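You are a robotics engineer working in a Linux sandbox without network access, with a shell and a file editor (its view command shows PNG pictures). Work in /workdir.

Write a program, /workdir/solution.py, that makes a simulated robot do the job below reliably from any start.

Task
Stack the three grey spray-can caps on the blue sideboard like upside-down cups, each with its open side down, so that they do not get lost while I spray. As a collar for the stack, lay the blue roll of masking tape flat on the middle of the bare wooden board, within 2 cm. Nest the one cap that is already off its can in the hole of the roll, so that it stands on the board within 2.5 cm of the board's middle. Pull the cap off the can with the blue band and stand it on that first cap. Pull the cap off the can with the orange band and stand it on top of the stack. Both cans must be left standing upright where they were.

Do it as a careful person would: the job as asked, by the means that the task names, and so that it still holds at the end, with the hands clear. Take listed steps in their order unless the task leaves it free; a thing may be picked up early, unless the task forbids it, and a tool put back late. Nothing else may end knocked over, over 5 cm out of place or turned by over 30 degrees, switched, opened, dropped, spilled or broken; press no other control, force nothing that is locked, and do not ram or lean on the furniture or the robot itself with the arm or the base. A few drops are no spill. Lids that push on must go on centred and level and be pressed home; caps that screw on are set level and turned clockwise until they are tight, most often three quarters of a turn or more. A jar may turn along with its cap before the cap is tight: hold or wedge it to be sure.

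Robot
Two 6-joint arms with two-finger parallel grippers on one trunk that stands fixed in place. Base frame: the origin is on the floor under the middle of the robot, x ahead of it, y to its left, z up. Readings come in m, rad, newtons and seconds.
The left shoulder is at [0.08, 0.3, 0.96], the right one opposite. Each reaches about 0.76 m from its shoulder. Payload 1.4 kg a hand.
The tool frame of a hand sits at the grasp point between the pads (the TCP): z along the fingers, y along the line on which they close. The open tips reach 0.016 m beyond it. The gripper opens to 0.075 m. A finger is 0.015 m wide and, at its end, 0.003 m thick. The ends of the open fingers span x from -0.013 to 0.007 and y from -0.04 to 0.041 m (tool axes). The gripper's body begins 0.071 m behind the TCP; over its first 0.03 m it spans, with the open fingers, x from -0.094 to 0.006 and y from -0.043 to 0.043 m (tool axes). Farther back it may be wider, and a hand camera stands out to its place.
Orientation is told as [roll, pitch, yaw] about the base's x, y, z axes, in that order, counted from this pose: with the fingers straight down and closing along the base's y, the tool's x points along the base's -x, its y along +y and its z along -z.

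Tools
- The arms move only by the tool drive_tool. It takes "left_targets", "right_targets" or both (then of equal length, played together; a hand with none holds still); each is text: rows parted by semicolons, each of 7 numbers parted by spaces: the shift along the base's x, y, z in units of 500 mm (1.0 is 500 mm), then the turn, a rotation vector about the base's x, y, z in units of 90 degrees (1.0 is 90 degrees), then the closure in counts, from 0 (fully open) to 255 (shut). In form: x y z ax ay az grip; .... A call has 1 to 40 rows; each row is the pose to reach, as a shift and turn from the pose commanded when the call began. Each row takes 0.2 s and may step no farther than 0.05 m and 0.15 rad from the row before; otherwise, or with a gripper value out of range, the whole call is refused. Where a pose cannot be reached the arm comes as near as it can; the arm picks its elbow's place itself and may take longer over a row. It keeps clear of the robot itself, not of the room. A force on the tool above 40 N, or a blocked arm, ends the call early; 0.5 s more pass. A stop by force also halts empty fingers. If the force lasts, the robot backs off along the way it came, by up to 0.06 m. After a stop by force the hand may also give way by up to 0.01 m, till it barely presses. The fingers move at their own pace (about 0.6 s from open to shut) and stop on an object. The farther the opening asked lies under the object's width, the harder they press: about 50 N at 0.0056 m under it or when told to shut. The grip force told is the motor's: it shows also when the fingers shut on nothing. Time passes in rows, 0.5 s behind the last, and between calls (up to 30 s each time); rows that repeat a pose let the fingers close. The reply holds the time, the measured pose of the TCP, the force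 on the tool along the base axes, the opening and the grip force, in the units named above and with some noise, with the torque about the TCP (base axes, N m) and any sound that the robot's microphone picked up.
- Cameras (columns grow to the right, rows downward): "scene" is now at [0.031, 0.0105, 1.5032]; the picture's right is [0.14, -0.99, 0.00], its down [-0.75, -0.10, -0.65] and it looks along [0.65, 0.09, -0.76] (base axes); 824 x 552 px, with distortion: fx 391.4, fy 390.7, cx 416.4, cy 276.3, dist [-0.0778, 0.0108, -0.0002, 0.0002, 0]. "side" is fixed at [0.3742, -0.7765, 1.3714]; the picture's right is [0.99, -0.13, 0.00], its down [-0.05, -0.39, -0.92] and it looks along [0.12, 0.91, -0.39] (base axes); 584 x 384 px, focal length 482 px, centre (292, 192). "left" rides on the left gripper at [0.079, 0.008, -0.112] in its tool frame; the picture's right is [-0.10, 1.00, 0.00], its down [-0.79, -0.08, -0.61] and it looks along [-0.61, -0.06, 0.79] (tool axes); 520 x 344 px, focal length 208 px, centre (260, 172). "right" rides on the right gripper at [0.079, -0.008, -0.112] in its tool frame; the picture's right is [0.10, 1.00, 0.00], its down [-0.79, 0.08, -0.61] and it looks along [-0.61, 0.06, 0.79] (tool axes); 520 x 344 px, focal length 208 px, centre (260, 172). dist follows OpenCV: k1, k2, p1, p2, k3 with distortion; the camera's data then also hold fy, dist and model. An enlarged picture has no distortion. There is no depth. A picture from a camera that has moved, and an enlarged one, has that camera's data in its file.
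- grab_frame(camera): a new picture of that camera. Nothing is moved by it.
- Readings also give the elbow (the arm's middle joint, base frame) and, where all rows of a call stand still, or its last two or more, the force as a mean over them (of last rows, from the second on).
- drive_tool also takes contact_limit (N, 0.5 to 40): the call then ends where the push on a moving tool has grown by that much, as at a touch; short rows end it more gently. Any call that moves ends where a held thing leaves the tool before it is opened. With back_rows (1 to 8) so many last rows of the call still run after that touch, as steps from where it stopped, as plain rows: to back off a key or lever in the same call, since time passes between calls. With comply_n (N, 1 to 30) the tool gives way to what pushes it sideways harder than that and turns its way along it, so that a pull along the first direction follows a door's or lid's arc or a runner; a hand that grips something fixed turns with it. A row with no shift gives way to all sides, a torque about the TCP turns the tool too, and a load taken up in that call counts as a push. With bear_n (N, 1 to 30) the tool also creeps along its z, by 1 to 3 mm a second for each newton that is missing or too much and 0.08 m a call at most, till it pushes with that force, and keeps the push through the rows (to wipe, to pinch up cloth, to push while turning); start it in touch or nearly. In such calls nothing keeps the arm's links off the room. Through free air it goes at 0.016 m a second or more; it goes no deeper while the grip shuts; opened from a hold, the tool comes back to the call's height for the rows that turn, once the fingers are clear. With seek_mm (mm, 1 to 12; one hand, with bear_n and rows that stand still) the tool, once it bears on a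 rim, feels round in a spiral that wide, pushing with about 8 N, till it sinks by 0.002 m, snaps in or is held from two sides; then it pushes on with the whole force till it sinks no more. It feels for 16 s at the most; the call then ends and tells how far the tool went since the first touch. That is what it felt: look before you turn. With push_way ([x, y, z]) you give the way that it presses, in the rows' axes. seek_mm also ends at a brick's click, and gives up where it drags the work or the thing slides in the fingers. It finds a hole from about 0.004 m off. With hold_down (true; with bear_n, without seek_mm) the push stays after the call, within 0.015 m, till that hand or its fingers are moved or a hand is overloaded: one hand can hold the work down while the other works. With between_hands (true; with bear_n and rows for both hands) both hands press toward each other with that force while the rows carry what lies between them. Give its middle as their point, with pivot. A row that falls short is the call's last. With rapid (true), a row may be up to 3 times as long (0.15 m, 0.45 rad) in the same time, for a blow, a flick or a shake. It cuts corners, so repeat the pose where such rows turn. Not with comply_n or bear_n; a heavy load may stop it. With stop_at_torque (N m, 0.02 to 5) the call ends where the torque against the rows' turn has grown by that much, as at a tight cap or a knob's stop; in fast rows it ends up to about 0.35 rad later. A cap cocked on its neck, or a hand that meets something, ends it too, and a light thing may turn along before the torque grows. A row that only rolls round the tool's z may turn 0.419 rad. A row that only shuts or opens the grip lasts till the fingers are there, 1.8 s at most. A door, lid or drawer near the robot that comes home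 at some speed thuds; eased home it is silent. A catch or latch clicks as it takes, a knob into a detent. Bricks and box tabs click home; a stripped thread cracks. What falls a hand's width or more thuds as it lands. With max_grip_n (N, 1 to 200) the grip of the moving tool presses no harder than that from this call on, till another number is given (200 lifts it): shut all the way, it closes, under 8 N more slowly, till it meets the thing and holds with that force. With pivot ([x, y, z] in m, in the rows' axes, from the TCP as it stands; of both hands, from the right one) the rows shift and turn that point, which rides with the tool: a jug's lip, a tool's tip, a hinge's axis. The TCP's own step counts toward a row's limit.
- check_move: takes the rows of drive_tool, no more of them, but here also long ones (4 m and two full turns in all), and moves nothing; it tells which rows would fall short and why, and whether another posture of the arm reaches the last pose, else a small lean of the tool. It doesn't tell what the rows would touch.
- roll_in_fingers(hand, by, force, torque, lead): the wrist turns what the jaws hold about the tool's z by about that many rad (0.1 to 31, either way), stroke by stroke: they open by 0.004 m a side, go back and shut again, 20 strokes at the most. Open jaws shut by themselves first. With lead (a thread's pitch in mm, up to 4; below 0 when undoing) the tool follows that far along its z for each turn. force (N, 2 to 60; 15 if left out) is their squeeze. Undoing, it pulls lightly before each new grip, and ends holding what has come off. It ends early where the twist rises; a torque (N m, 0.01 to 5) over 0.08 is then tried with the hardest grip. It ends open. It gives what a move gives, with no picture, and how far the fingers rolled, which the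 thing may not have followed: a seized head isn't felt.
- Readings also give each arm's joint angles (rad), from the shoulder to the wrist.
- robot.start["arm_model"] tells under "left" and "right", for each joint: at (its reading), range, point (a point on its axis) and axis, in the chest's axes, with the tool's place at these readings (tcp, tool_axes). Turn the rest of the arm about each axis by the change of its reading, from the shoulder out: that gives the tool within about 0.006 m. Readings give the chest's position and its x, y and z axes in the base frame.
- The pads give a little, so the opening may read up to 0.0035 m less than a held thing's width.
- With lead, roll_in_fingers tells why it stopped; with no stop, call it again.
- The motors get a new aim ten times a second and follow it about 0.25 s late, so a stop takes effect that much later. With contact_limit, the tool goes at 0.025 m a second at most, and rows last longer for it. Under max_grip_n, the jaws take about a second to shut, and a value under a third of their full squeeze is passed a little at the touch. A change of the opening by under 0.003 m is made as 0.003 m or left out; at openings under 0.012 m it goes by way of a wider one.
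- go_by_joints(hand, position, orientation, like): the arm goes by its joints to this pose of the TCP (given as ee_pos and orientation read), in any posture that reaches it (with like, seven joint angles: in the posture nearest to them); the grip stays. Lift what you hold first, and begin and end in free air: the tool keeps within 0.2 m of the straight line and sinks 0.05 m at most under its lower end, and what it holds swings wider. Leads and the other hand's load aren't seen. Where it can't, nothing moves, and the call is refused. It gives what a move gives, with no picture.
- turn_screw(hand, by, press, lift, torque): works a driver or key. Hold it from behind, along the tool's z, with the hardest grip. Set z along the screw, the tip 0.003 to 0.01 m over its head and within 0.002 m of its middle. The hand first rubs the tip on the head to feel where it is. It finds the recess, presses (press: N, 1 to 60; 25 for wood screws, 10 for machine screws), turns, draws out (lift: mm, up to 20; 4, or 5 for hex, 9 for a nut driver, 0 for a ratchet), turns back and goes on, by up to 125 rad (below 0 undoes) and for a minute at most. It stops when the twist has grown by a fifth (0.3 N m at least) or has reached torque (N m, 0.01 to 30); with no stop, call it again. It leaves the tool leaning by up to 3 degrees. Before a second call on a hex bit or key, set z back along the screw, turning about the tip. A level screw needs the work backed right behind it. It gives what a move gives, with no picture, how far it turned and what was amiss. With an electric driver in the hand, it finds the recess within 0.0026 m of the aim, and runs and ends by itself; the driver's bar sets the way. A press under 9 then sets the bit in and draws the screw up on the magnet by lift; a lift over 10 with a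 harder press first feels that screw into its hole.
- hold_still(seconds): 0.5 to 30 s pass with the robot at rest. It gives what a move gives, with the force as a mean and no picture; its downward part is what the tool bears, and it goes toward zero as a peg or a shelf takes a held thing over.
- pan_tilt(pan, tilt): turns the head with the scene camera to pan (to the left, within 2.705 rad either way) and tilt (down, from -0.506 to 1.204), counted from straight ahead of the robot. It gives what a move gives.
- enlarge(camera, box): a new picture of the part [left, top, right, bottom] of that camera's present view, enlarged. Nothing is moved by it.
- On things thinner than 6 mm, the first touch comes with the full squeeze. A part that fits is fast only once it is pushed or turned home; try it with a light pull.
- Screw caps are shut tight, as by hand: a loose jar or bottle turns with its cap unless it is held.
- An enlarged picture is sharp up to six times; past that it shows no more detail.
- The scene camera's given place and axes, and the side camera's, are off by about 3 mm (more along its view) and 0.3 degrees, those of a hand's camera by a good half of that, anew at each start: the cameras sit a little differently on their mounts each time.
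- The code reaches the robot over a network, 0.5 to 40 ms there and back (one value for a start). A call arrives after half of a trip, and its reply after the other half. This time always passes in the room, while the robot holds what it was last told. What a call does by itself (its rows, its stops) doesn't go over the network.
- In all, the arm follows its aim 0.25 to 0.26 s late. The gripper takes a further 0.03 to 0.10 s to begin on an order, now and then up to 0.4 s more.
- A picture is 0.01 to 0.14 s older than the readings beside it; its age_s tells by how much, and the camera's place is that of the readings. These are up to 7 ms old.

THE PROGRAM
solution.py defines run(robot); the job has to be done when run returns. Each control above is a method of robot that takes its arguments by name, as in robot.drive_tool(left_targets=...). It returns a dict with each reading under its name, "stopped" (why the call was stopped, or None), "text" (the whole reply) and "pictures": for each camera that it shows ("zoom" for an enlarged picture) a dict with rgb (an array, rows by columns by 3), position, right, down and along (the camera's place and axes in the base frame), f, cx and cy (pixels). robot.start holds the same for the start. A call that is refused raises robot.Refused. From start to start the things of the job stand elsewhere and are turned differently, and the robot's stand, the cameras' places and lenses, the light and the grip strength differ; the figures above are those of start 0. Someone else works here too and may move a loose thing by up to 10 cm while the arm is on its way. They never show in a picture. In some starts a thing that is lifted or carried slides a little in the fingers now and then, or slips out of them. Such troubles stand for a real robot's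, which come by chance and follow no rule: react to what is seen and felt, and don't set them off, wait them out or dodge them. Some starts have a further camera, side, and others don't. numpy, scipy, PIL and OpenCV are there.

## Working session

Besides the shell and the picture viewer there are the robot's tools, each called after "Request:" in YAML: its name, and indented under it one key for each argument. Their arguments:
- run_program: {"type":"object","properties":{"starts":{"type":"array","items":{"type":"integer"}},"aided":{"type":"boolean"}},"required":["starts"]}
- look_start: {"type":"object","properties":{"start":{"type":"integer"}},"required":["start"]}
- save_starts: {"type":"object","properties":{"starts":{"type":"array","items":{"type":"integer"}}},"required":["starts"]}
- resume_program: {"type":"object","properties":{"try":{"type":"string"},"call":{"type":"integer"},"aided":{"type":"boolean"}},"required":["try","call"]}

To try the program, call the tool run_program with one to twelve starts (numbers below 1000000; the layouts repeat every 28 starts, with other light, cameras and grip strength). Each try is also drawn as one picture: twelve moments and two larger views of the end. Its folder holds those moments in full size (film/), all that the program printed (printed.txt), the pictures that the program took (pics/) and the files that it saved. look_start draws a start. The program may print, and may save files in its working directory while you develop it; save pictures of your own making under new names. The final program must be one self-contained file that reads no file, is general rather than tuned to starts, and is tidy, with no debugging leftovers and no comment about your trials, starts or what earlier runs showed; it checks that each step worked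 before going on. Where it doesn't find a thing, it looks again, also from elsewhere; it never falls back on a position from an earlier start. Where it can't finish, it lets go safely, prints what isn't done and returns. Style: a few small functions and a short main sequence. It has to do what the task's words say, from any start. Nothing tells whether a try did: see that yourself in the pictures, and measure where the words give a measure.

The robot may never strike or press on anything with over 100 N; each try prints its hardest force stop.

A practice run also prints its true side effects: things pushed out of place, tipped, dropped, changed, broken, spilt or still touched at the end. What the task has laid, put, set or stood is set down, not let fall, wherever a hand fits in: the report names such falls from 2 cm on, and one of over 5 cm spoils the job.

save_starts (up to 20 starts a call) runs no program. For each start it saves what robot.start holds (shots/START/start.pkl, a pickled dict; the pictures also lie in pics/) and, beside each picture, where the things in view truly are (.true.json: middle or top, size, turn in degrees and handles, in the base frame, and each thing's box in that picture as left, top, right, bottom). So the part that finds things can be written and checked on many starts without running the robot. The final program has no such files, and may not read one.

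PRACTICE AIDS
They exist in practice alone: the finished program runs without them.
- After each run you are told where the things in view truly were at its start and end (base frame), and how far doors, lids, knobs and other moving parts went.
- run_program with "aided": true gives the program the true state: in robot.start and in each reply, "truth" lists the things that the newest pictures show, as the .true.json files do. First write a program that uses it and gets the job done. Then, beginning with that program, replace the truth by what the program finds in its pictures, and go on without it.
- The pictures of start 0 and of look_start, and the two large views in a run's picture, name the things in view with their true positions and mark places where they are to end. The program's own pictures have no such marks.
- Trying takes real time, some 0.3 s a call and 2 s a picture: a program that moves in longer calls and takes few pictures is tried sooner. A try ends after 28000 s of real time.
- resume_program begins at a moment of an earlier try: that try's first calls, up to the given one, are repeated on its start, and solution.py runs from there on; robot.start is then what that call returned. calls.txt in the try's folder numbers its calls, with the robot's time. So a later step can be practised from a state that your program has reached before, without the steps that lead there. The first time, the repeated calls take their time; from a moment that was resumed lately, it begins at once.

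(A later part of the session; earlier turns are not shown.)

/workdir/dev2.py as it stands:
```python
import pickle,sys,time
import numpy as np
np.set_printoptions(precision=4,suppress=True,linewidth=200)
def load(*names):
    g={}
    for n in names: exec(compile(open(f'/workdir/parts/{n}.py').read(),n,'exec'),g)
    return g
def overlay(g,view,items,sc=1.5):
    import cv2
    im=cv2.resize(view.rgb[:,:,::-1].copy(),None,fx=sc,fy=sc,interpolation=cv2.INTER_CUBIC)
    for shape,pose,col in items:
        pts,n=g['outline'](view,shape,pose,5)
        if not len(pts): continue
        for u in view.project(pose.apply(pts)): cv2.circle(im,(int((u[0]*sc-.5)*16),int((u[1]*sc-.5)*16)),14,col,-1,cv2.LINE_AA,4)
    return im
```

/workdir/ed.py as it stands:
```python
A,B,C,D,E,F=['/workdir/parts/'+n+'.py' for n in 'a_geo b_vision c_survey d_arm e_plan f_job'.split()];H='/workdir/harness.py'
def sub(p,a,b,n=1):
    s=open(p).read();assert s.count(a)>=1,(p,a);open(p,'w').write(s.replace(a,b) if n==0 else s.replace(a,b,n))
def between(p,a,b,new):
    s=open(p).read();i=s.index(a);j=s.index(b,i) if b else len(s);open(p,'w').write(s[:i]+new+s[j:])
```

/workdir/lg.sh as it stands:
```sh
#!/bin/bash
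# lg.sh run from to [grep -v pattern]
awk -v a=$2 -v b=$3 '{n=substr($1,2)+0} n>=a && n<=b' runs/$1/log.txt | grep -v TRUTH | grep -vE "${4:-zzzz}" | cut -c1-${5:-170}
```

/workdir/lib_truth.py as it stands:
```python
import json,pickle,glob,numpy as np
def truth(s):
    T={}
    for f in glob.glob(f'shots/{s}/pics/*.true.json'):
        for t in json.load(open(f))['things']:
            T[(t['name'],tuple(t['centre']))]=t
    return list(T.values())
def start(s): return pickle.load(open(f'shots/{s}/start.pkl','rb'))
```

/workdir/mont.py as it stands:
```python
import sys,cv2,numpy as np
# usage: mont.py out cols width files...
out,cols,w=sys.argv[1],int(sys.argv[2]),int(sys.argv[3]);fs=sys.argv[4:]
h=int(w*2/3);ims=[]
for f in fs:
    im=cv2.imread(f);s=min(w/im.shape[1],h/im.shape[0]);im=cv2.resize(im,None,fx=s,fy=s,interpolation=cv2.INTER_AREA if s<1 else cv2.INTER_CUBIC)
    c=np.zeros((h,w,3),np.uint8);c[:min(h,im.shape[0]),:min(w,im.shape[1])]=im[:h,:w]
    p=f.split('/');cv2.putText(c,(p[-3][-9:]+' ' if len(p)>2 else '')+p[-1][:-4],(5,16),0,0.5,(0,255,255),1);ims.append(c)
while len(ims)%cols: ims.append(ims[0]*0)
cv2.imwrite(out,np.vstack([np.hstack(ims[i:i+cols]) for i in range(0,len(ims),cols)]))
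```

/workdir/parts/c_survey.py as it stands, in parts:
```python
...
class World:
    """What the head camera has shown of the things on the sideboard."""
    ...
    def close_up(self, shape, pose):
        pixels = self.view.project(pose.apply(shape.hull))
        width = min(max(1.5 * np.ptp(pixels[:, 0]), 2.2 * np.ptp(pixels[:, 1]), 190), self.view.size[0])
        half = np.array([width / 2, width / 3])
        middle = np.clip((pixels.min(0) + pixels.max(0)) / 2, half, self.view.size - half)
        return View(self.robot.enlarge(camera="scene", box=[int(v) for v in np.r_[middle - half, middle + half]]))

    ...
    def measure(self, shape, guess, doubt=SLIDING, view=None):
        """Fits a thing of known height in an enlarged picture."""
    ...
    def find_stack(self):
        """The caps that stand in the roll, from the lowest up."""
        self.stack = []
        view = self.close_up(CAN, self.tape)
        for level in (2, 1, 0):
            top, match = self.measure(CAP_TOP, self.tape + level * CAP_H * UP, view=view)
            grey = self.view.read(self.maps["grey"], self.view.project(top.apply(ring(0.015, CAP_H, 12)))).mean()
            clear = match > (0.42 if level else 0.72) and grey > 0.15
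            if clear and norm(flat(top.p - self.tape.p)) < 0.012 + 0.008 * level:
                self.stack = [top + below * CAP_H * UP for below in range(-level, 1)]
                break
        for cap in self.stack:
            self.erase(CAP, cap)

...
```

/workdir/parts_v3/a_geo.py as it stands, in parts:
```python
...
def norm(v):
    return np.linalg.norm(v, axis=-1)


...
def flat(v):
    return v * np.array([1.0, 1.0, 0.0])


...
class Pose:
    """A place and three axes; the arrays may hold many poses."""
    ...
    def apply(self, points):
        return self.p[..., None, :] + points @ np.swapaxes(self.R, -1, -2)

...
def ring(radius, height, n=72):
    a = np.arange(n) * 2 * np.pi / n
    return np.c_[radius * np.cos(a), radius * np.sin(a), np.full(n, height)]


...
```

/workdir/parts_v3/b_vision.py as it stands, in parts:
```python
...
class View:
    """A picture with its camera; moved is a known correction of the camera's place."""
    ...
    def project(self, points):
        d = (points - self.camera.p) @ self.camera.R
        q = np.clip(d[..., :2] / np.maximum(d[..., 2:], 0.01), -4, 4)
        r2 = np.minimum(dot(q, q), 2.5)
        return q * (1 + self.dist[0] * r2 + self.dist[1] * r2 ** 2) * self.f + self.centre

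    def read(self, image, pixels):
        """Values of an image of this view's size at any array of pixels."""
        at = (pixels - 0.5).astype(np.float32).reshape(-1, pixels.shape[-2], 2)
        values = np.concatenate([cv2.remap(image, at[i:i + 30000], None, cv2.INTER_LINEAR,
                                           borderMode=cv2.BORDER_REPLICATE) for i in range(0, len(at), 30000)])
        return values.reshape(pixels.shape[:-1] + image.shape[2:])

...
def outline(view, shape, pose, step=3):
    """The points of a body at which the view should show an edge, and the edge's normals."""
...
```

```bash
cd /workdir; grep -nE 'SURVEY|Setback|> (uncap|stack_|put_aside|lay|move_can|unstack)|CAP_TOP' runs/036_start164/log.txt | cut -c1-260
```

```text
8:#8 6s   fit CAP_TOP scene [0.4878 0.1406 0.9024] d [-1.4 -2.6 -0. ] tilt 0.0 q 0.06
9:#8 6s   fit CAP_TOP scene [0.4635 0.1324 0.851 ] d [-25.7 -10.8  -0.2] tilt 0.0 q 0.24
10:#8 6s   fit CAP_TOP scene [0.4799 0.1429 0.8   ] d [-9.3 -0.3 -0. ] tilt 0.0 q 0.53
16:#11 6s SURVEY board [ 0.6979 -0.0517] tape [0.4892 0.1432 0.8   ] stack [] loose [array([ 0.4591, -0.0615,  0.8   ])] {'orange': (array([ 0.4617, -0.1819]), True), 'blue': (array([0.4755, 0.2877]), True)}
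46:#32 67s   fit CAP_TOP scene [0.5018 0.1417 0.9026] d [12.6 -1.5  0.2] tilt 0.0 q 0.09
47:#32 67s   fit CAP_TOP scene [0.4628 0.1348 0.8509] d [-26.4  -8.3  -0.3] tilt 0.0 q 0.25
48:#32 67s   fit CAP_TOP scene [0.4797 0.1433 0.8   ] d [-9.6  0.1 -0. ] tilt 0.0 q 0.52
54:#35 67s SURVEY board [ 0.6979 -0.0518] tape [0.4892 0.1432 0.8   ] stack [] loose [array([ 0.4591, -0.0616,  0.8   ])] {'orange': (array([ 0.4617, -0.1819]), True), 'blue': (array([0.4755, 0.2878]), True)}
60:#40 73s   fit CAP_TOP scene [0.4847 0.1361 0.9024] d [-4.5 -7.  -0. ] tilt 0.0 q 0.08
61:#40 73s   fit CAP_TOP scene [0.4628 0.1319 0.8511] d [-26.5 -11.3  -0.1] tilt 0.0 q 0.22
62:#40 73s   fit CAP_TOP scene [0.4784 0.1446 0.7999] d [-10.8   1.4  -0.1] tilt 0.0 q 0.53
68:#43 73s SURVEY board [ 0.6979 -0.0518] tape [0.4892 0.1432 0.8   ] stack [] loose [array([ 0.4591, -0.0616,  0.8   ])] {'orange': (array([ 0.4617, -0.1819]), True), 'blue': (array([0.4755, 0.2877]), True)}
70:#43 73s > lay_tape
121:#99 137s   fit CAP_TOP scene [ 0.7141 -0.0528  0.9205] d [11.5 -3.9  0.1] tilt 0.0 q 0.08
122:#99 137s   fit CAP_TOP scene [ 0.6914 -0.0427  0.8691] d [-11.2   6.2  -0.1] tilt 0.0 q 0.31
123:#99 137s   fit CAP_TOP scene [ 0.6861 -0.0505  0.8179] d [-16.5  -1.6  -0.1] tilt 0.0 q 0.46
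129:#102 137s SURVEY board [ 0.6981 -0.0518] tape [ 0.7026 -0.0489  0.818 ] stack [] loose [array([ 0.4591, -0.0615,  0.8   ])] {'orange': (array([ 0.4617, -0.1819]), True), 'blue': (array([0.4755, 0.2878]), True)}
131:#102 137s > stack_loose_cap
148:#125 162s > stack_cap right
185:#159 196s   fit CAP_TOP scene [ 0.7076 -0.0663  0.9205] d [  5.1 -17.4   0.1] tilt 0.0 q 0.04
186:#159 196s   fit CAP_TOP scene [ 0.7079 -0.0681  0.8693] d [  5.4 -19.2   0.1] tilt 0.0 q 0.33
187:#159 196s   fit CAP_TOP scene [ 0.7044 -0.0503  0.8183] d [ 1.9 -1.4  0.3] tilt 0.0 q 0.96
192:#161 196s SURVEY board [ 0.6981 -0.0518] tape [ 0.7025 -0.0489  0.818 ] stack [array([ 0.7048, -0.0503,  0.818 ])] loose [] {'orange': (array([ 0.4617, -0.1819]), True), 'blue': (array([0.4755, 0.2878]), True)}
194:#161 196s > uncap blue
305:#254 326s > stack_cap right
337:#281 354s   fit CAP_TOP scene [ 0.7139 -0.0669  0.9205] d [ 11.4 -18.    0.1] tilt 0.0 q 0.49
342:#283 354s SURVEY board [ 0.6981 -0.0518] tape [ 0.7025 -0.0489  0.818 ] stack [array([ 0.714 , -0.0669,  0.818 ]), array([ 0.714 , -0.0669,  0.8692]), array([ 0.714 , -0.0669,  0.9204])] loose [] {'orange': (array([ 0.4617, -0.1819]), True), 'blue': (array
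344:#283 354s Setback: not all caps were found.
349:#288 359s   fit CAP_TOP scene [ 0.7108 -0.0638  0.9205] d [  8.1 -13.7   0.1] tilt 0.0 q 0.49
354:#290 359s SURVEY board [ 0.6983 -0.053 ] tape [ 0.7027 -0.05    0.818 ] stack [array([ 0.7109, -0.0638,  0.818 ]), array([ 0.7109, -0.0638,  0.8692]), array([ 0.7109, -0.0638,  0.9204])] loose [] {'orange': (array([ 0.4618, -0.183 ]), True), 'blue': (array
356:#290 359s Setback: not all caps were found.
361:#295 364s   fit CAP_TOP scene [ 0.7099 -0.0663  0.9205] d [  7.2 -18.6   0.1] tilt 0.0 q 0.49
366:#297 364s SURVEY board [ 0.6984 -0.0506] tape [ 0.7027 -0.0477  0.818 ] stack [array([ 0.71  , -0.0663,  0.818 ]), array([ 0.71  , -0.0663,  0.8692]), array([ 0.71  , -0.0663,  0.9204])] loose [] {'orange': (array([ 0.462 , -0.1808]), True), 'blue': (array
368:#297 364s Setback: not all caps were found.
373:#302 368s   fit CAP_TOP scene [ 0.7126 -0.0661  0.9207] d [ 10.2 -17.2   0.3] tilt 0.0 q 0.44
378:#304 368s SURVEY board [ 0.698  -0.0518] tape [ 0.7024 -0.0489  0.818 ] stack [array([ 0.7129, -0.0662,  0.818 ]), array([ 0.7129, -0.0662,  0.8692]), array([ 0.7129, -0.0662,  0.9204])] loose [] {'orange': (array([ 0.4616, -0.1819]), True), 'blue': (array
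380:#304 368s Setback: not all caps were found.
385:#309 373s   fit CAP_TOP scene [ 0.7134 -0.0649  0.9205] d [ 10.8 -14.9   0.1] tilt 0.0 q 0.40
386:#309 373s   fit CAP_TOP scene [ 0.7068 -0.0534  0.8691] d [ 4.2 -3.3 -0.1] tilt 0.0 q 0.98
391:#311 373s SURVEY board [ 0.6982 -0.053 ] tape [ 0.7026 -0.05    0.818 ] stack [array([ 0.7067, -0.0533,  0.818 ]), array([ 0.7067, -0.0533,  0.8692])] loose [] {'orange': (array([ 0.4617, -0.183 ]), True), 'blue': (array([0.4786, 0.2873]), False)}
393:#311 373s > uncap orange
503:#400 492s > put_aside left
531:#425 528s   fit CAP_TOP scene [ 0.711  -0.0658  0.9206] d [  8.6 -16.9   0.2] tilt 0.0 q 0.49
536:#427 528s SURVEY board [ 0.6981 -0.0518] tape [ 0.7024 -0.0489  0.818 ] stack [array([ 0.7113, -0.0658,  0.818 ]), array([ 0.7113, -0.0658,  0.8692]), array([ 0.7113, -0.0658,  0.9204])] loose [] {'orange': (array([ 0.4656, -0.1845]), False), 'blue': (arra
```

```bash
cd /workdir && ./lg.sh 036_start148 180 203 'zzz' 170 | tail -42; echo; ./lg.sh 036_start147 146 158 'zzz' 170 | tail -30
```

```text
#180 229s   fit CAN_TOP hand [0.4086 0.2039 0.7954] d [ 0.8 -0.2 -4.6] tilt 0.0 q 0.91
#185 233s   settle r [0.385 0.171 0.915] yt [55. 82.] calls 5 miss [ 0.1  0.2 -0.9] lead [1. 2. 0.] slack 56
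#186 233s   fit CAN_TOP hand [0.4086 0.2034 0.7993] d [ 0.8 -0.7 -0.7] tilt 0.0 q 0.94
#196 241s   settle r [0.408 0.204 0.91 ] yt [55. 82.] calls 10 miss [-1.  -0.3 -0.8] lead [-1. -1.  6.] slack 64
#197 242s   grip r (0.058, 200) -> 0.065 52.2
#197 242s > carry_can right blue
#198 243s     T ('spray ', [0.408, 0.2, 0.891], 2) ('lid', [0.41, 0.203, 0.974], 2)
#199 244s     T ('spray ', [0.407, 0.199, 0.891], 3) ('lid', [0.41, 0.203, 0.975], 3)
#200 245s     T ('spray ', [0.407, 0.2, 0.891], 4) ('lid', [0.411, 0.204, 0.975], 4)
#200 245s STOP stopped in row 2 (right hand): the arm was blocked; the commanded pose is now the measured one
#200 245s Setback: stopped in row 2 (right hand): the arm was blocked; the commanded pose is now the measured one.
#200 245s > stand_can right
#202 247s     T ('spray ', [0.408, 0.2, 0.891], 4)
#203 248s   down r calls 3 miss [ 1.  -0.3 -0.4] lead [-1.  0. -3.] F [-1.5, -1.4, -1.0]
#203 248s > let_go right

#147 201s   settle r [0.371 0.256 0.915] yt [61. 82.] calls 2 miss [-0.8  0.4 -1. ] lead [-1. -1. -8.] slack 71
#148 201s   fit CAN_TOP hand [0.3908 0.2916 0.7999] d [ 0.1  0.3 -0.1] tilt 0.0 q 0.92
#151 204s   settle r [0.391 0.291 0.91 ] yt [61. 82.] calls 3 miss [-0.9  1.  -0.6] lead [-2.  2. -5.] slack 82
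#152 205s   grip r (0.058, 200) -> 0.0654 54.2
#152 205s > carry_can right blue
#153 206s     T ('spray ', [0.388, 0.292, 0.89], 1) ('lid', [0.389, 0.294, 0.973], 1)
#154 207s     T ('spray ', [0.387, 0.291, 0.891], 3) ('lid', [0.389, 0.295, 0.974], 3)
#155 208s     T ('spray ', [0.386, 0.29, 0.891], 3) ('lid', [0.388, 0.294, 0.974], 3)
#156 209s     T ('spray ', [0.384, 0.29, 0.891], 3) ('lid', [0.387, 0.294, 0.974], 3)
#156 209s STOP stopped in row 2 (right hand): the arm was blocked; the commanded pose is now the measured one
#156 209s Setback: stopped in row 2 (right hand): the arm was blocked; the commanded pose is now the measured one.
#156 209s > stand_can right
```

```bash
cd /workdir && cat t25.py; echo ------; cat t24.py; echo -----; cat t21.py | head -50; ls runs/036_start164 runs/036_start164/pics | head -40; nproc
```

```text
"""stack level test on logged surveys"""
from dev2 import *
globals().update(load('a_geo','b_vision','c_survey'))
import glob,re,json,cv2,os,ast
def V(f):
    d=json.load(open(f[:-3]+'json'));d['rgb']=cv2.imread(f)[:,:,::-1].copy();return View({'pictures':{'x':d}})
TOP=Shape(CAP.hull,shown=(0.012,1));SIDE=Shape(CAP.hull,shown=(0.012,CAP_H-0.004))
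rows=[]
for run in sorted(sum((glob.glob('runs/%s_*'%p) for p in sys.argv[1:]),[])):
    L=open(run+'/log.txt').read().split('\n');cnt={}
    for i,l in enumerate(L):
        if 'SURVEY' in l and 'TRUTH' in L[i+1]:
            n=int(l.split()[0][1:]);T=ast.literal_eval(L[i+1].split('TRUTH ')[1])
            tape=np.array([float(x) for x in re.search(r'tape \[([^\]]*)\]',l).group(1).split()])
            tt=[t for t in T if t[0]=='maskin']
            if not tt or tape[2]<.81: continue
            lv=sum(t[0]=='lid' and norm(np.array(t[1][:2])-tt[0][1][:2])<.03 for t in T)
            cnt[lv]=cnt.get(lv,0)+1
            if cnt[lv]>1: continue
            best=None
            for f in glob.glob(run+'/pics/*_zoom.png'):
                k=int(os.path.basename(f).split('_')[0])
                if n<600 and -12<k-n<60:
                    v=V(f);p=v.project((tape+CAN.middle)[None])[0];e=norm(p-v.size/2)+abs(k-n)*.1
                    if best is None or e<best[0]:best=e,f,v
            if best is None or best[0]>60: continue
            w=World(None);w.tape=Pose(tape);out='%s #%d n=%d'%(run[5:],n,lv)
            for level in range(3):
                out+=' |'
                for sh in (CAP,TOP):
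                    v=best[2];g=Pose(tape+level*CAP_H*UP);v.screens=[];v.screen_by(TAPE,w.tape)
                    p,q=fit(v,sh,g,SLIDING,lattice(ALONG_TOP,[0.026,0.02],[0.001,0.001]))
                    out+=' %.2f(%2d)'%(q,norm(flat(p.p-tape))*1e3)
                    if sh is CAP: out+=' s%.2f'%agreement(v,SIDE,p,v.grain())
            print(out,flush=True)
------
from t13 import *
for s in range(28):
    w,arms=world(s);goal=w.board.p+BOARD_H*UP;w.tape=Pose(goal);w.loose=[];out='%2d (%.2f %5.2f)'%(s,*goal[:2])
    for lv in range(3):
        out+=' |'
        for a in arms:
            c,(put,)=agree_on(stack_site(a,PULL_GRIP if lv else LOOSE_GRIP))
            out+=' %s c%4.1f t%2d s%3d'%(a.name[0],min(c,99),np.degrees(level_numbers(put)[4]).round(),a.balls(put)[2]*1e3)
        w.stack.append(Pose(goal+lv*CAP_H*UP))
        if lv<2:w.capped[['blue','orange'][lv]]=False
    out+=' | far-arm can cost'
    for n,a in(('blue',arms[1]),('orange',arms[0])):
        out+=' %4.1f'%min(99,can_site(a,w.cans[n].p,w.posts(without=[w.cans[n]])).costs.min())
    print(out)
-----
from t13 import *
import time
for s in map(int,sys.argv[1:]) if sys.argv[1:] else range(28):
    w,arms=world(s);w.tape=Pose(w.board.p+BOARD_H*UP);w.stack=[w.tape];w.loose=[];out='%2d'%s
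    for name in ('blue','orange'):
        can=w.cans[name]
        t=time.time();P=[plan_pull(a,can,can) for a in arms];c,holder,spot,pick,hold,back,pull,put=cheapest(P);puller=holder.other
        posts=w.posts(without=[can])
        out+=' | %s (%4.1f %4.1f) r%.2f spot %s y%d pull y%d t%d c%.1f %s %.0fs'%(holder.name[0],P[0][0],min(P[1][0],99),norm(flat(can.p-shoulder_axis(holder.side))),spot[:2].round(2),np.degrees(level_numbers(hold)[3]),*np.degrees(level_numbers(pull)[3:]),pose_cost(puller,pull,posts,holder.balls(hold)[:2]),'D s%d'%(puller.balls(put)[2]*1e3) if put else '-',time.time()-t)
        w.capped[name]=False;w.stack.append(w.stack[-1]+CAP_H*UP)
    print(out,flush=True)
runs/036_start164:
calls.txt
film
film.png
fits
log.txt
pics
printed.txt
solution.py

runs/036_start164/pics:
000_left.json
000_left.png
000_right.json
000_right.png
000_scene.json
000_scene.png
000_side.json
000_side.png
002_left.json
002_left.png
003_right.json
003_right.png
006_scene.json
006_scene.png
007_zoom.json
007_zoom.png
008_zoom.json
008_zoom.png
009_zoom.json
009_zoom.png
010_zoom.json
010_zoom.png
011_zoom.json
011_zoom.png
012_zoom.json
012_zoom.png
015_left.json
015_left.png
017_left.json
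2
```

```bash
cd /workdir && ls runs/036_start164/fits | grep -E '^(281|309|425)'; python3 mont.py /tmp/m.png 3 520 runs/036_start164/fits/281_*.jpg runs/036_start164/fits/309_*.jpg; cat t13.py | head -40; cat dev2.py | head -30
```

```text
281_096.jpg
309_124.jpg
309_125.jpg
425_141.jpg
from dev2 import *
globals().update(load('a_geo','b_vision','c_survey','d_arm','e_plan','f_job'))
from t6 import lay
import lib_truth
class Rb: start=lib_truth.start(0)
def world(s):
    b,o,lid,tape,bd,cl,edge=lay(s);w=World(None);T=lib_truth.truth(s)
    yaw=np.radians([t['yaw'] for t in T if t['name']=='bare sample board'][0])
    w.board=Pose([*bd,.8],turn(yaw*UP));w.tape=Pose([*tape,.8]);w.loose=[Pose([*lid,.8])]
    w.cans={'blue':Pose([*b,.8]),'orange':Pose([*o,.8])};w.capped={'blue':True,'orange':True};w.clutter=[tuple(c) for c in cl]
    w.front=min(b[0],o[0],lid[0],tape[0])
    arms=Arm(Rb,w,'left'),Arm(Rb,w,'right');arms[0].other,arms[1].other=arms[::-1]
    for a in arms:a.reading=a.command=park_pose(a)
    return w,arms
def desc(arm,cost,tool,posts):
    c,r,sl=arm.balls(tool);n=level_numbers(tool)
    return '%s c%4.1f y%3d t%2d s%3d g%3d f%3d'%(arm.name[0],min(cost,99),np.degrees(n[3]-heading(arm,tool.p)),np.degrees(n[4]).round(),sl*1e3,gap_to_posts(c,r,posts)*1e3,((c[:-16,2]-r[:-16]).min()-.8)*1e3)
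if __name__=='__main__':
  a=world(0)[1][0];print(a.balls(level_pose(np.array([.65,-.071,.904,np.radians(-32),np.radians(59)])))[2])
  for s in range(28):
    w,arms=world(s);goal=w.board.p+BOARD_H*UP;posts=w.posts(without=[w.tape]);hi=posts[posts[:,3]>goal[2]];out='%2d'%s
    c,(pick,put),arm=min([(*agree_on(Site(a,g,w.tape.p,posts),Site(a,g,goal,hi)),a) for a in arms for g in TAPE_GRIPS],key=lambda p:p[0])
    out+=' '+desc(arm,c,put,hi);w.tape=Pose(goal);w.loose=[]
    for lv in range(3):
        c,(put,),arm=min([(*agree_on(stack_site(a,LOOSE_GRIP)),a) for a in arms],key=lambda p:p[0])
        out+=' | '+desc(arm,c,put,w.posts(without=w.stack+[w.tape]));w.stack.append(Pose(goal+lv*CAP_H*UP))
        if lv<2:w.capped[['blue','orange'][lv]]=False
    print(out)
import pickle,sys,time
import numpy as np
np.set_printoptions(precision=4,suppress=True,linewidth=200)
def load(*names):
    g={}
    for n in names: exec(compile(open(f'/workdir/parts/{n}.py').read(),n,'exec'),g)
    return g
def overlay(g,view,items,sc=1.5):
    import cv2
    im=cv2.resize(view.rgb[:,:,::-1].copy(),None,fx=sc,fy=sc,interpolation=cv2.INTER_CUBIC)
    for shape,pose,col in items:
        pts,n=g['outline'](view,shape,pose,5)
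        if not len(pts): continue
        for u in view.project(pose.apply(pts)): cv2.circle(im,(int((u[0]*sc-.5)*16),int((u[1]*sc-.5)*16)),14,col,-1,cv2.LINE_AA,4)
    return im
```

View /tmp/m.png

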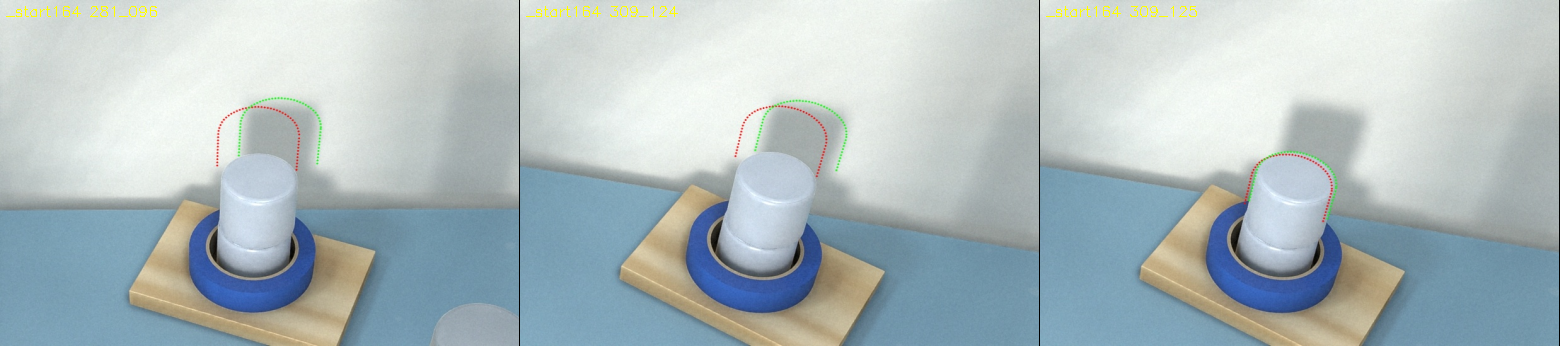

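```bash
cd /workdir && cat > t27.py <<'E'
"""stack level matches on logged surveys"""
from dev2 import *
globals().update(load('a_geo','b_vision','c_survey'))
import glob,re,json,cv2,os,ast
def V(f):
    d=json.load(open(f[:-3]+'json'));d['rgb']=cv2.imread(f)[:,:,::-1].copy();return View({'pictures':{'x':d}})
def cases(pats):
  for run in sorted(sum((glob.glob('runs/%s_*'%p) for p in pats),[])):
    if not os.path.exists(run+'/log.txt'): continue
    L=open(run+'/log.txt').read().split('\n');cnt={};n=None
    for i,l in enumerate(L):
        if 'fit TAPE scene' in l: n=int(l.split()[0][1:])+2
        if 'SURVEY' in l and 'TRUTH' in L[i+1]:
            T=ast.literal_eval(L[i+1].split('TRUTH ')[1])
            tape=np.array([float(x) for x in re.search(r'tape \[([^\]]*)\]',l).group(1).split()])
            tt=[t for t in T if t[0]=='maskin']
            if not tt: continue
            lv=sum(t[0]=='lid' and norm(np.array(t[1][:2])-tt[0][1][:2])<.03 for t in T)
            key=lv,tape[2]>.81;cnt[key]=cnt.get(key,0)+1
            f=run+'/pics/%03d_zoom.png'%n
            if cnt[key]>1 or not os.path.exists(f): continue
            yield run,n,lv,tape,f
if __name__=='__main__':
  rows=[]
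  for run,n,lv,tape,f in cases(sys.argv[1:]):
    w=World(None);w.tape=Pose(tape);v=V(f);r=[]
    for level in range(3):
        p,q=w.measure(CAP_TOP,w.tape+level*CAP_H*UP,view=v);r.append((q,norm(flat(p.p-tape))*1e3))
    rows.append((run,n,lv,r))
  pickle.dump(rows,open('/tmp/t27.pkl','wb'))
  for lv in range(4):
    R=np.array([r[3] for r in rows if r[2]==lv]);print(lv,len(R))
    for level in range(3):
        ok=R[:,level,1]<12+8*level;q=np.sort(R[ok,level,0]);print('  level',level,'n',ok.sum(),q[:6].round(2),q[-6:].round(2))
  for run,n,lv,r in rows:
    if lv and r[lv-1][0]-max(q for i,(q,d) in enumerate(r) if i!=lv-1)<0.2: print(run,n,lv,np.round(r,2).tolist())
E
time python3 t27.py 030 031 032 033 035 036
```

```text
0 24
  level 0 n 2 [0.53 0.53] [0.53 0.53]
  level 1 n 1 [0.19] [0.19]
  level 2 n 22 [0.01 0.02 0.02 0.06 0.07 0.07] [0.19 0.2  0.2  0.2  0.22 0.22]
1 0Traceback (most recent call last):
  File "/workdir/t27.py", line 34, in <module>
    ok=R[:,level,1]<12+8*level;q=np.sort(R[ok,level,0]);print('  level',level,'n',ok.sum(),q[:6].round(2),q[-6:].round(2))
       ~^^^^^^^^^^^
IndexError: too many indices for array: array is 1-dimensional, but 3 were indexed

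real	0m19.730s
user	0m17.757s
sys	0m0.721s
```

```bash
cd /workdir && ls runs/036_start164/pics | grep png | tr '\n' ' ' | cut -c1-1800; echo; sed -n '276,284p' runs/036_start164/calls.txt | cut -c1-150
```

```text
000_left.png 000_right.png 000_scene.png 000_side.png 002_left.png 003_right.png 006_scene.png 007_zoom.png 008_zoom.png 009_zoom.png 010_zoom.png 011_zoom.png 012_zoom.png 015_left.png 017_left.png 020_left.png 025_right.png 027_right.png 030_right.png 032_right.png 036_scene.png 037_zoom.png 038_zoom.png 039_zoom.png 040_zoom.png 041_zoom.png 042_zoom.png 045_scene.png 046_zoom.png 047_zoom.png 048_zoom.png 049_zoom.png 050_zoom.png 051_zoom.png 054_right.png 059_right.png 065_right.png 072_right.png 074_right.png 077_right.png 080_right.png 081_right.png 092_right.png 093_right.png 112_scene.png 113_zoom.png 114_zoom.png 115_zoom.png 116_zoom.png 117_zoom.png 118_zoom.png 121_right.png 124_right.png 135_right.png 138_right.png 140_right.png 143_right.png 146_right.png 147_right.png 150_right.png 151_right.png 157_right.png 158_right.png 177_scene.png 178_zoom.png 179_zoom.png 180_zoom.png 181_zoom.png 182_zoom.png 185_left.png 190_left.png 192_left.png 223_right.png 235_right.png 238_right.png 252_right.png 285_right.png 286_right.png 289_right.png 290_right.png 296_right.png 297_right.png 308_scene.png 309_zoom.png 310_zoom.png 311_zoom.png 312_zoom.png 313_zoom.png 315_scene.png 316_zoom.png 317_zoom.png 318_zoom.png 319_zoom.png 320_zoom.png 322_scene.png 323_zoom.png 324_zoom.png 325_zoom.png 326_zoom.png 327_zoom.png 329_scene.png 330_zoom.png 331_zoom.png 332_zoom.png 333_zoom.png 334_zoom.png 336_scene.png 337_zoom.png 338_zoom.png 339_zoom.png 340_zoom.png 341_zoom.png 344_right.png 348_right.png 351_right.png 381_left.png 385_left.png 389_left.png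 394_left.png 406_left.png 437_left.png 458_scene.png 459_zoom.png 460_zoom.png 461_zoom.png 462_zoom.png 463_zoom.png 

276 353.3 s drive_tool
277 354.3 s pan_tilt
278 354.3 s grab_frame
279 355.7 s enlarge
280 356.1 s enlarge
281 356.4 s enlarge
282 356.8 s enlarge
283 357.5 s enlarge
284 359.2 s pan_tilt
```

```bash
cd /workdir && python3 - <<'E'
s=open('t27.py').read()
s=s.replace("L=open(run+'/log.txt').read().split('\\n');cnt={};n=None","L=open(run+'/log.txt').read().split('\\n');cnt={};n=None;P=picmap(run)")
s=s.replace("n=int(l.split()[0][1:])+2","n=int(l.split()[0][1:])+1").replace("f=run+'/pics/%03d_zoom.png'%n","f=P.get(n,'')")
s=s.replace("def cases(","""def picmap(run):
    calls=[int(l.split()[0]) for l in open(run+'/calls.txt') if l.split() and l.split()[-1] in('grab_frame','enlarge')]
    pics=sorted((f for f in glob.glob(run+'/pics/*.png') if not os.path.basename(f).startswith('000')),key=lambda f:int(os.path.basename(f).split('_')[0]))
    return dict(zip(calls,pics))
def cases(""")
open('t27.py','w').write(s)
E
time python3 t27.py 030 031 032 033 035 036
```

```text
0 48
  level 0 n 2 [0.53 0.53] [0.53 0.53]
  level 1 n 12 [0.   0.   0.01 0.01 0.06 0.1 ] [0.13 0.13 0.16 0.16 0.19 0.3 ]
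  level 2 n 46 [0. 0. 0. 0. 0. 0.] [0.19 0.2  0.2  0.2  0.22 0.22]
1 24
  level 0 n 24 [0.89 0.93 0.93 0.94 0.95 0.95] [0.97 0.97 0.99 0.99 0.99 0.99]
  level 1 n 6 [0.03 0.08 0.14 0.15 0.17 0.2 ] [0.03 0.08 0.14 0.15 0.17 0.2 ]
  level 2 n 24 [0. 0. 0. 0. 0. 0.] [0.06 0.06 0.07 0.07 0.08 0.09]
2 23
  level 0 n 23 [0.32 0.32 0.34 0.36 0.37 0.4 ] [0.47 0.47 0.47 0.48 0.49 0.49]
  level 1 n 23 [0.72 0.88 0.9  0.91 0.93 0.93] [0.97 0.98 0.99 0.99 0.99 1.  ]
  level 2 n 23 [0.   0.02 0.03 0.03 0.04 0.04] [0.1  0.12 0.12 0.14 0.15 0.51]
3 22
  level 0 n 19 [0.35 0.35 0.36 0.38 0.39 0.4 ] [0.44 0.45 0.46 0.46 0.46 0.49]
  level 1 n 22 [0.46 0.47 0.48 0.48 0.49 0.49] [0.56 0.57 0.57 0.58 0.58 0.58]
  level 2 n 22 [0.72 0.73 0.73 0.75 0.76 0.79] [0.96 0.97 0.98 0.98 1.   1.  ]
real	1m30.025s
user	1m16.035s
sys	0m2.612s
```

```bash
cd /workdir && python3 - <<'E'
from ed import *
between(C,"        self.stack = []\n        view = self.close_up(CAN, self.tape)","        for cap in self.stack:\n            self.erase",'''        self.stack, best = [], 0
        view = self.close_up(CAN, self.tape)
        tops = [self.measure(CAP_TOP, self.tape + level * CAP_H * UP, view=view) for level in range(3)]
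        for level, (top, match) in enumerate(tops):
            grey = self.view.read(self.maps["grey"], self.view.project(top.apply(ring(0.015, CAP_H, 12)))).mean()
            centred = norm(flat(top.p - self.tape.p)) < 0.012 + 0.008 * level
            if centred and grey > 0.15 and match > max(0.42 if level else 0.72, best - 0.1):
                self.stack, best = [top + below * CAP_H * UP for below in range(-level, 1)], match
''')
sub(C,'"""The caps that stand in the roll, from the lowest up."""','"""The caps that stand in the roll, from the lowest up; only the top cap shows its whole outline."""')
E
(python3 t21.py $(seq 0 13) > /tmp/p1.txt &  python3 t21.py $(seq 14 27) > /tmp/p2.txt; wait); cat /tmp/p1.txt /tmp/p2.txt
```

```text
 0 | l ( 4.6 14.5) r0.51 spot [0.41 0.  ] y-80 pull y100 t58 c0.2 D s68 5s | r (10.7  4.9) r0.50 spot [0.45 0.  ] y80 pull y-85 t74 c0.5 D s52 8s
 1 | l ( 4.9  9.4) r0.57 spot [0.47 0.  ] y-80 pull y95 t64 c0.3 D s107 10s | r ( 8.1  5.4) r0.38 spot [0.43 0.  ] y80 pull y-85 t76 c0.5 D s31 7s
 2 | l ( 4.8 10.7) r0.49 spot [0.44 0.04] y-80 pull y100 t64 c0.2 D s95 5s | l ( 5.3  5.5) r0.59 spot [0.4 0. ] y-80 pull y100 t56 c0.2 D s52 1s
 3 | l ( 4.6  5.2) r0.42 spot [0.45 0.  ] y-80 pull y85 t64 c0.5 D s53 4s | r ( 9.9  5.3) r0.46 spot [ 0.53 -0.04] y80 pull y-90 t72 c0.5 D s76 8s
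 4 | l ( 4.6  7.3) r0.45 spot [0.46 0.  ] y-80 pull y95 t66 c0.4 D s47 3s | r (11.2  5.5) r0.53 spot [ 0.46 -0.04] y80 pull y-80 t74 c0.6 D s82 9s
 5 | l ( 6.7 14.9) r0.41 spot [0.44 0.  ] y-80 pull y80 t74 c0.5 D s27 8s | l ( 9.0 17.0) r0.66 spot [0.44 0.  ] y-80 pull y85 t74 c0.4 D s30 11s
 6 | l ( 4.9  6.2) r0.41 spot [0.42 0.  ] y-80 pull y85 t76 c0.5 D s47 6s | r ( 9.7  4.9) r0.45 spot [0.5 0. ] y80 pull y-95 t72 c0.6 D s50 10s
 7 | l ( 8.8  9.1) r0.33 spot [0.4 0. ] y-80 pull y95 t64 c0.3 D s49 3s | r ( 7.2  4.3) r0.49 spot [0.4 0. ] y80 pull y-100 t54 c0.2 D s71 4s
 8 | r ( 7.1  6.4) r0.62 spot [0.41 0.  ] y80 pull y-100 t62 c0.2 D s63 7s | r (10.5  4.5) r0.43 spot [0.45 0.  ] y80 pull y-95 t62 c0.3 D s49 8s
 9 | l ( 4.8 10.1) r0.48 spot [0.44 0.04] y-80 pull y100 t62 c0.2 D s100 7s | r ( 8.2  4.8) r0.40 spot [0.44 0.  ] y80 pull y-90 t66 c0.4 D s49 2s
10 | l ( 5.0  7.0) r0.38 spot [0.49 0.  ] y-80 pull y90 t66 c0.4 D s41 8s | r ( 6.6  5.9) r0.37 spot [0.49 0.  ] y80 pull y-85 t76 c0.6 D s30 11s
11 | l ( 6.4  7.8) r0.35 spot [0.41 0.  ] y-80 pull y100 t62 c0.2 D s55 1s | r (10.5  4.6) r0.50 spot [0.45 0.  ] y80 pull y-95 t62 c0.3 D s50 4s
12 | l ( 6.4  9.6) r0.61 spot [0.46 0.  ] y-80 pull y95 t59 c0.2 D s84 4s | r (110.2  6.0) r0.49 spot [0.46 0.  ] y80 pull y-95 t59 c0.2 - 4s
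13 | l ( 5.0 11.8) r0.43 spot [0.46 0.  ] y-80 pull y80 t68 c0.5 D s47 10s | r ( 9.1  5.7) r0.47 spot [0.46 0.  ] y80 pull y-85 t76 c0.5 D s25 8s
14 | l ( 6.6 55.5) r0.45 spot [0.45 0.08] y-80 pull y75 t70 c1.0 D s36 8s | r ( 5.5  4.4) r0.49 spot [0.45 0.  ] y80 pull y-95 t58 c0.3 D s52 7s
15 | l ( 5.9  7.7) r0.44 spot [0.46 0.  ] y-80 pull y95 t59 c0.3 - 7s | r (11.7  5.5) r0.58 spot [0.54 0.  ] y80 pull y-90 t74 c0.7 D s74 11s
16 | l ( 8.8  9.7) r0.33 spot [0.44 0.  ] y-80 pull y95 t54 c0.3 D s48 3s | l ( 4.7  6.7) r0.57 spot [0.4 0. ] y-80 pull y100 t59 c0.2 D s55 3s
17 | l ( 4.6  6.2) r0.41 spot [0.44 0.  ] y-80 pull y95 t62 c0.3 D s52 4s | r (11.7  5.1) r0.46 spot [ 0.48 -0.04] y80 pull y-100 t72 c0.5 D s76 9s
18 | l ( 4.8  7.8) r0.43 spot [0.49 0.  ] y-80 pull y85 t72 c0.5 D s51 8s | r ( 7.1  5.7) r0.37 spot [0.42 0.  ] y80 pull y-80 t59 c0.5 D s53 8s
19 | l ( 5.4 15.9) r0.57 spot [0.49 0.  ] y-80 pull y85 t70 c0.5 D s39 7s | r ( 5.9  5.0) r0.37 spot [0.41 0.  ] y80 pull y-100 t64 c0.3 D s47 9s
20 | r (11.3  6.8) r0.62 spot [0.4 0. ] y80 pull y-100 t58 c0.2 D s54 1s | r ( 9.8  4.3) r0.48 spot [0.4 0. ] y80 pull y-100 t62 c0.2 D s53 3s
21 | l ( 6.0 12.4) r0.49 spot [0.45 0.12] y-65 pull y100 t70 c0.5 D s41 7s | r ( 5.0  4.2) r0.43 spot [0.41 0.  ] y80 pull y-100 t58 c0.2 D s56 8s
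22 | l ( 4.5  5.1) r0.43 spot [0.41 0.04] y-80 pull y100 t56 c0.2 D s93 8s | r ( 8.8  6.0) r0.37 spot [ 0.49 -0.12] y65 pull y-95 t76 c0.6 D s55 7s
23 | l ( 4.7 10.0) r0.49 spot [0.41 0.  ] y-80 pull y95 t66 c0.3 D s46 5s | r ( 9.6  4.4) r0.48 spot [0.41 0.  ] y80 pull y-100 t64 c0.3 D s51 6s
24 | l ( 5.1 12.2) r0.42 spot [0.54 0.  ] y-80 pull y85 t70 c0.5 D s48 10s | r ( 7.3  6.3) r0.42 spot [0.46 0.  ] y80 pull y-95 t62 c0.3 - 10s
25 | l ( 4.7  9.6) r0.49 spot [0.46 0.  ] y-80 pull y90 t62 c0.4 D s48 5s | r ( 9.6  4.6) r0.48 spot [0.46 0.  ] y80 pull y-90 t68 c0.4 D s50 3s
26 | l ( 4.4  5.7) r0.40 spot [0.42 0.  ] y-80 pull y100 t62 c0.2 D s103 5s | r (11.3  6.4) r0.38 spot [0.5 0. ] y80 pull y-90 t66 c0.4 - 5s
27 | l ( 6.3 11.4) r0.41 spot [0.46 0.  ] y-80 pull y90 t52 c0.4 - 3s | r ( 8.8  4.6) r0.52 spot [0.46 0.  ] y80 pull y-95 t59 c0.3 D s90 4s
```

```bash
cd /workdir && for r in 036_start145 035_start12 035_start5 036_start147 036_start148; do echo == $r; grep -A7 '> carry_can' runs/$r/log.txt | grep -vE 'TRUTH|^--' | awk '/carry_can/{if(s)print s; s=$0;next} /STOP/{s=s" STOP"} /route/{s=s" ROUTE"} /T \(/{match($0,/spray ., \[[^]]*\], [0-9]+/); s=s" |"substr($0,RSTART+9,RLENGTH-9)} END{print s}' | cut -c1-260; done
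```

```text
== 036_start145
#62 102s > carry_can left orange |[0.524, -0.162, 0.89], 1 |[0.523, -0.16, 0.891], 3 |[0.525, -0.163, 0.896], 2 |[0.526, -0.165, 0.902], 1 |[0.528, -0.166, 0.908], 0 ROUTE |[0.438, -0.318, 0.932], 3
#237 303s > carry_can left blue |[0.464, 0.291, 0.891], 4 |[0.468, 0.29, 0.898], 3 |[0.473, 0.29, 0.909], 1 ROUTE |[0.452, 0.062, 0.926], 10 |[0.423, -0.007, 0.925], 11 |[0.434, -0.007, 0.92], 4
#295 373s > carry_can left blue |[0.436, -0.002, 0.891], 3 |[0.435, -0.002, 0.893], 4 |[0.441, -0.005, 0.905], 2 |[0.442, -0.007, 0.913], 2 ROUTE |[0.485, 0.243, 0.926], 9 |[0.461, 0.304, 0.922], 10
#391 495s > carry_can left orange |[0.436, -0.315, 0.889], 0 |[0.434, -0.312, 0.89], 2 |[0.434, -0.312, 0.891], 3 |[0.435, -0.315, 0.897], 2 |[0.436, -0.317, 0.902], 1 |[0.436, -0.319, 0.907], 0 ROUTE
#461 572s > carry_can left orange |[0.48, -0.001, 0.891], 3 |[0.48, 0.0, 0.891], 4 |[0.485, -0.003, 0.903], 2 |[0.486, -0.004, 0.912], 2 ROUTE |[0.447, -0.304, 0.916], 10 |[0.436, -0.312, 0.911], 7
#563 689s > carry_can left orange |[0.433, -0.311, 0.889], 0 |[0.432, -0.308, 0.89], 2 |[0.433, -0.31, 0.896], 1 |[0.434, -0.312, 0.902], 0 |[0.435, -0.314, 0.909], 1 ROUTE |[0.521, -0.163, 0.913], 1
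== 035_start12
#172 226s > carry_can left blue |[0.621, 0.054, 0.89], 2 |[0.619, 0.055, 0.891], 3 |[0.618, 0.055, 0.891], 3 |[0.618, 0.055, 0.893], 4 |[0.625, 0.052, 0.908], 0 ROUTE |[0.452, -0.007, 0.938], 6
#235 293s > carry_can left blue |[0.451, -0.001, 0.891], 2 |[0.452, -0.001, 0.898], 2 |[0.457, -0.003, 0.909], 1 ROUTE |[0.624, 0.069, 0.916], 7 |[0.625, 0.058, 0.911], 3 |[0.625, 0.055, 0.91], 2
#317 391s > carry_can right orange |[0.545, -0.313, 0.891], 3 |[0.542, -0.312, 0.892], 4 |[0.547, -0.312, 0.902], 2 |[0.552, -0.311, 0.911], 0 ROUTE |[0.475, -0.077, 0.938], 9 |[0.452, -0.005, 0.927], 10
#370 459s > carry_can right orange |[0.462, -0.011, 0.891], 3 |[0.46, -0.012, 0.894], 4 |[0.467, -0.008, 0.908], 0 ROUTE |[0.497, -0.233, 0.921], 9 |[0.533, -0.318, 0.918], 10 |[0.543, -0.312, 0.913], 4
== 035_start5
#59 94s > carry_can left orange |[0.527, -0.163, 0.89], 1 |[0.524, -0.16, 0.891], 4 |[0.526, -0.162, 0.898], 2 |[0.526, -0.163, 0.901], 1 |[0.527, -0.164, 0.905], 0 ROUTE |[0.445, -0.317, 0.934], 3
#215 278s > carry_can left blue |[0.463, 0.288, 0.891], 4 |[0.464, 0.288, 0.893], 4 |[0.473, 0.29, 0.908], 1 ROUTE |[0.447, -0.005, 0.923], 2 |[0.447, -0.004, 0.922], 2 |[0.442, -0.002, 0.913], 0
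#280 349s > carry_can left blue |[0.436, -0.003, 0.891], 4 |[0.437, -0.003, 0.893], 4 |[0.447, -0.008, 0.906], 2 ROUTE |[0.472, 0.289, 0.92], 3 |[0.47, 0.289, 0.918], 3 |[0.471, 0.291, 0.918], 3
#379 464s > carry_can left orange |[0.438, -0.312, 0.89], 1 |[0.437, -0.31, 0.89], 2 |[0.436, -0.31, 0.891], 3 |[0.438, -0.312, 0.897], 2 |[0.44, -0.315, 0.908], 0 ROUTE |[0.478, -0.007, 0.937], 8
#446 538s > carry_can left orange |[0.485, 0.001, 0.891], 4 |[0.484, 0.001, 0.894], 4 |[0.491, -0.002, 0.909], 2 ROUTE |[0.452, -0.298, 0.915], 10 |[0.436, -0.31, 0.911], 6 |[0.435, -0.312, 0.907], 5
#561 680s > carry_can left orange |[0.436, -0.307, 0.889], 0 |[0.434, -0.304, 0.89], 2 |[0.434, -0.305, 0.891], 2 |[0.438, -0.312, 0.91], 0 ROUTE |[0.519, -0.166, 0.899], 1 |[0.522, -0.165, 0.903], 1
== 036_start147
#152 205s > carry_can right blue |[0.388, 0.292, 0.89], 1 |[0.387, 0.291, 0.891], 3 |[0.386, 0.29, 0.891], 3 |[0.384, 0.29, 0.891], 3 STOP
#177 244s > carry_can left blue |[0.372, 0.286, 0.892], 5 |[0.38, 0.282, 0.904], 2 |[0.384, 0.281, 0.913], 1 ROUTE |[0.436, 0.073, 0.947], 7 |[0.381, -0.001, 0.921], 11 |[0.394, -0.003, 0.917], 4
#230 310s > carry_can left blue |[0.394, 0.003, 0.891], 3 |[0.395, 0.003, 0.894], 3 |[0.403, -0.002, 0.911], 1 ROUTE |[0.445, 0.198, 0.973], 10 |[0.381, 0.303, 0.921], 8 |[0.387, 0.296, 0.917], 2
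#311 408s > carry_can right orange |[0.512, -0.137, 0.89], 2 |[0.509, -0.138, 0.892], 5 |[0.515, -0.135, 0.902], 2 |[0.517, -0.134, 0.905], 1 ROUTE |[0.395, 0.0, 0.928], 11 |[0.408, -0.008, 0.924], 6
#371 476s > carry_can right orange |[0.405, -0.011, 0.892], 4 |[0.411, -0.009, 0.9], 2 |[0.415, -0.007, 0.908], 0 ROUTE |[0.505, -0.138, 0.921], 11 |[0.51, -0.147, 0.922], 11 |[0.516, -0.14, 0.915], 5
== 036_start148
#197 242s > carry_can right blue |[0.408, 0.2, 0.891], 2 |[0.407, 0.199, 0.891], 3 |[0.407, 0.2, 0.891], 4 STOP |[0.408, 0.2, 0.891], 4
#223 286s > carry_can left blue |[0.396, 0.198, 0.892], 4 |[0.403, 0.195, 0.904], 2 |[0.405, 0.195, 0.911], 0 ROUTE |[0.41, -0.031, 0.921], 9 |[0.389, -0.043, 0.926], 11 |[0.41, -0.039, 0.92], 4
#274 348s > carry_can left blue |[0.412, -0.036, 0.89], 1 |[0.41, -0.035, 0.892], 2 |[0.415, -0.04, 0.91], 1 ROUTE |[0.469, 0.121, 0.947], 11 |[0.404, 0.213, 0.914], 9 |[0.409, 0.209, 0.915], 3
#391 510s > carry_can right orange |[0.476, -0.228, 0.891], 3 |[0.477, -0.228, 0.893], 4 |[0.483, -0.229, 0.908], 1 ROUTE |[0.502, -0.007, 0.927], 3 |[0.499, -0.007, 0.924], 2 |[0.495, -0.008, 0.918], 1
#439 571s > carry_can right orange |[0.495, -0.01, 0.891], 3 |[0.493, -0.01, 0.894], 4 |[0.501, -0.007, 0.909], 1 ROUTE |[0.483, -0.227, 0.922], 2 |[0.482, -0.228, 0.921], 2 |[0.482, -0.228, 0.92], 2
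```

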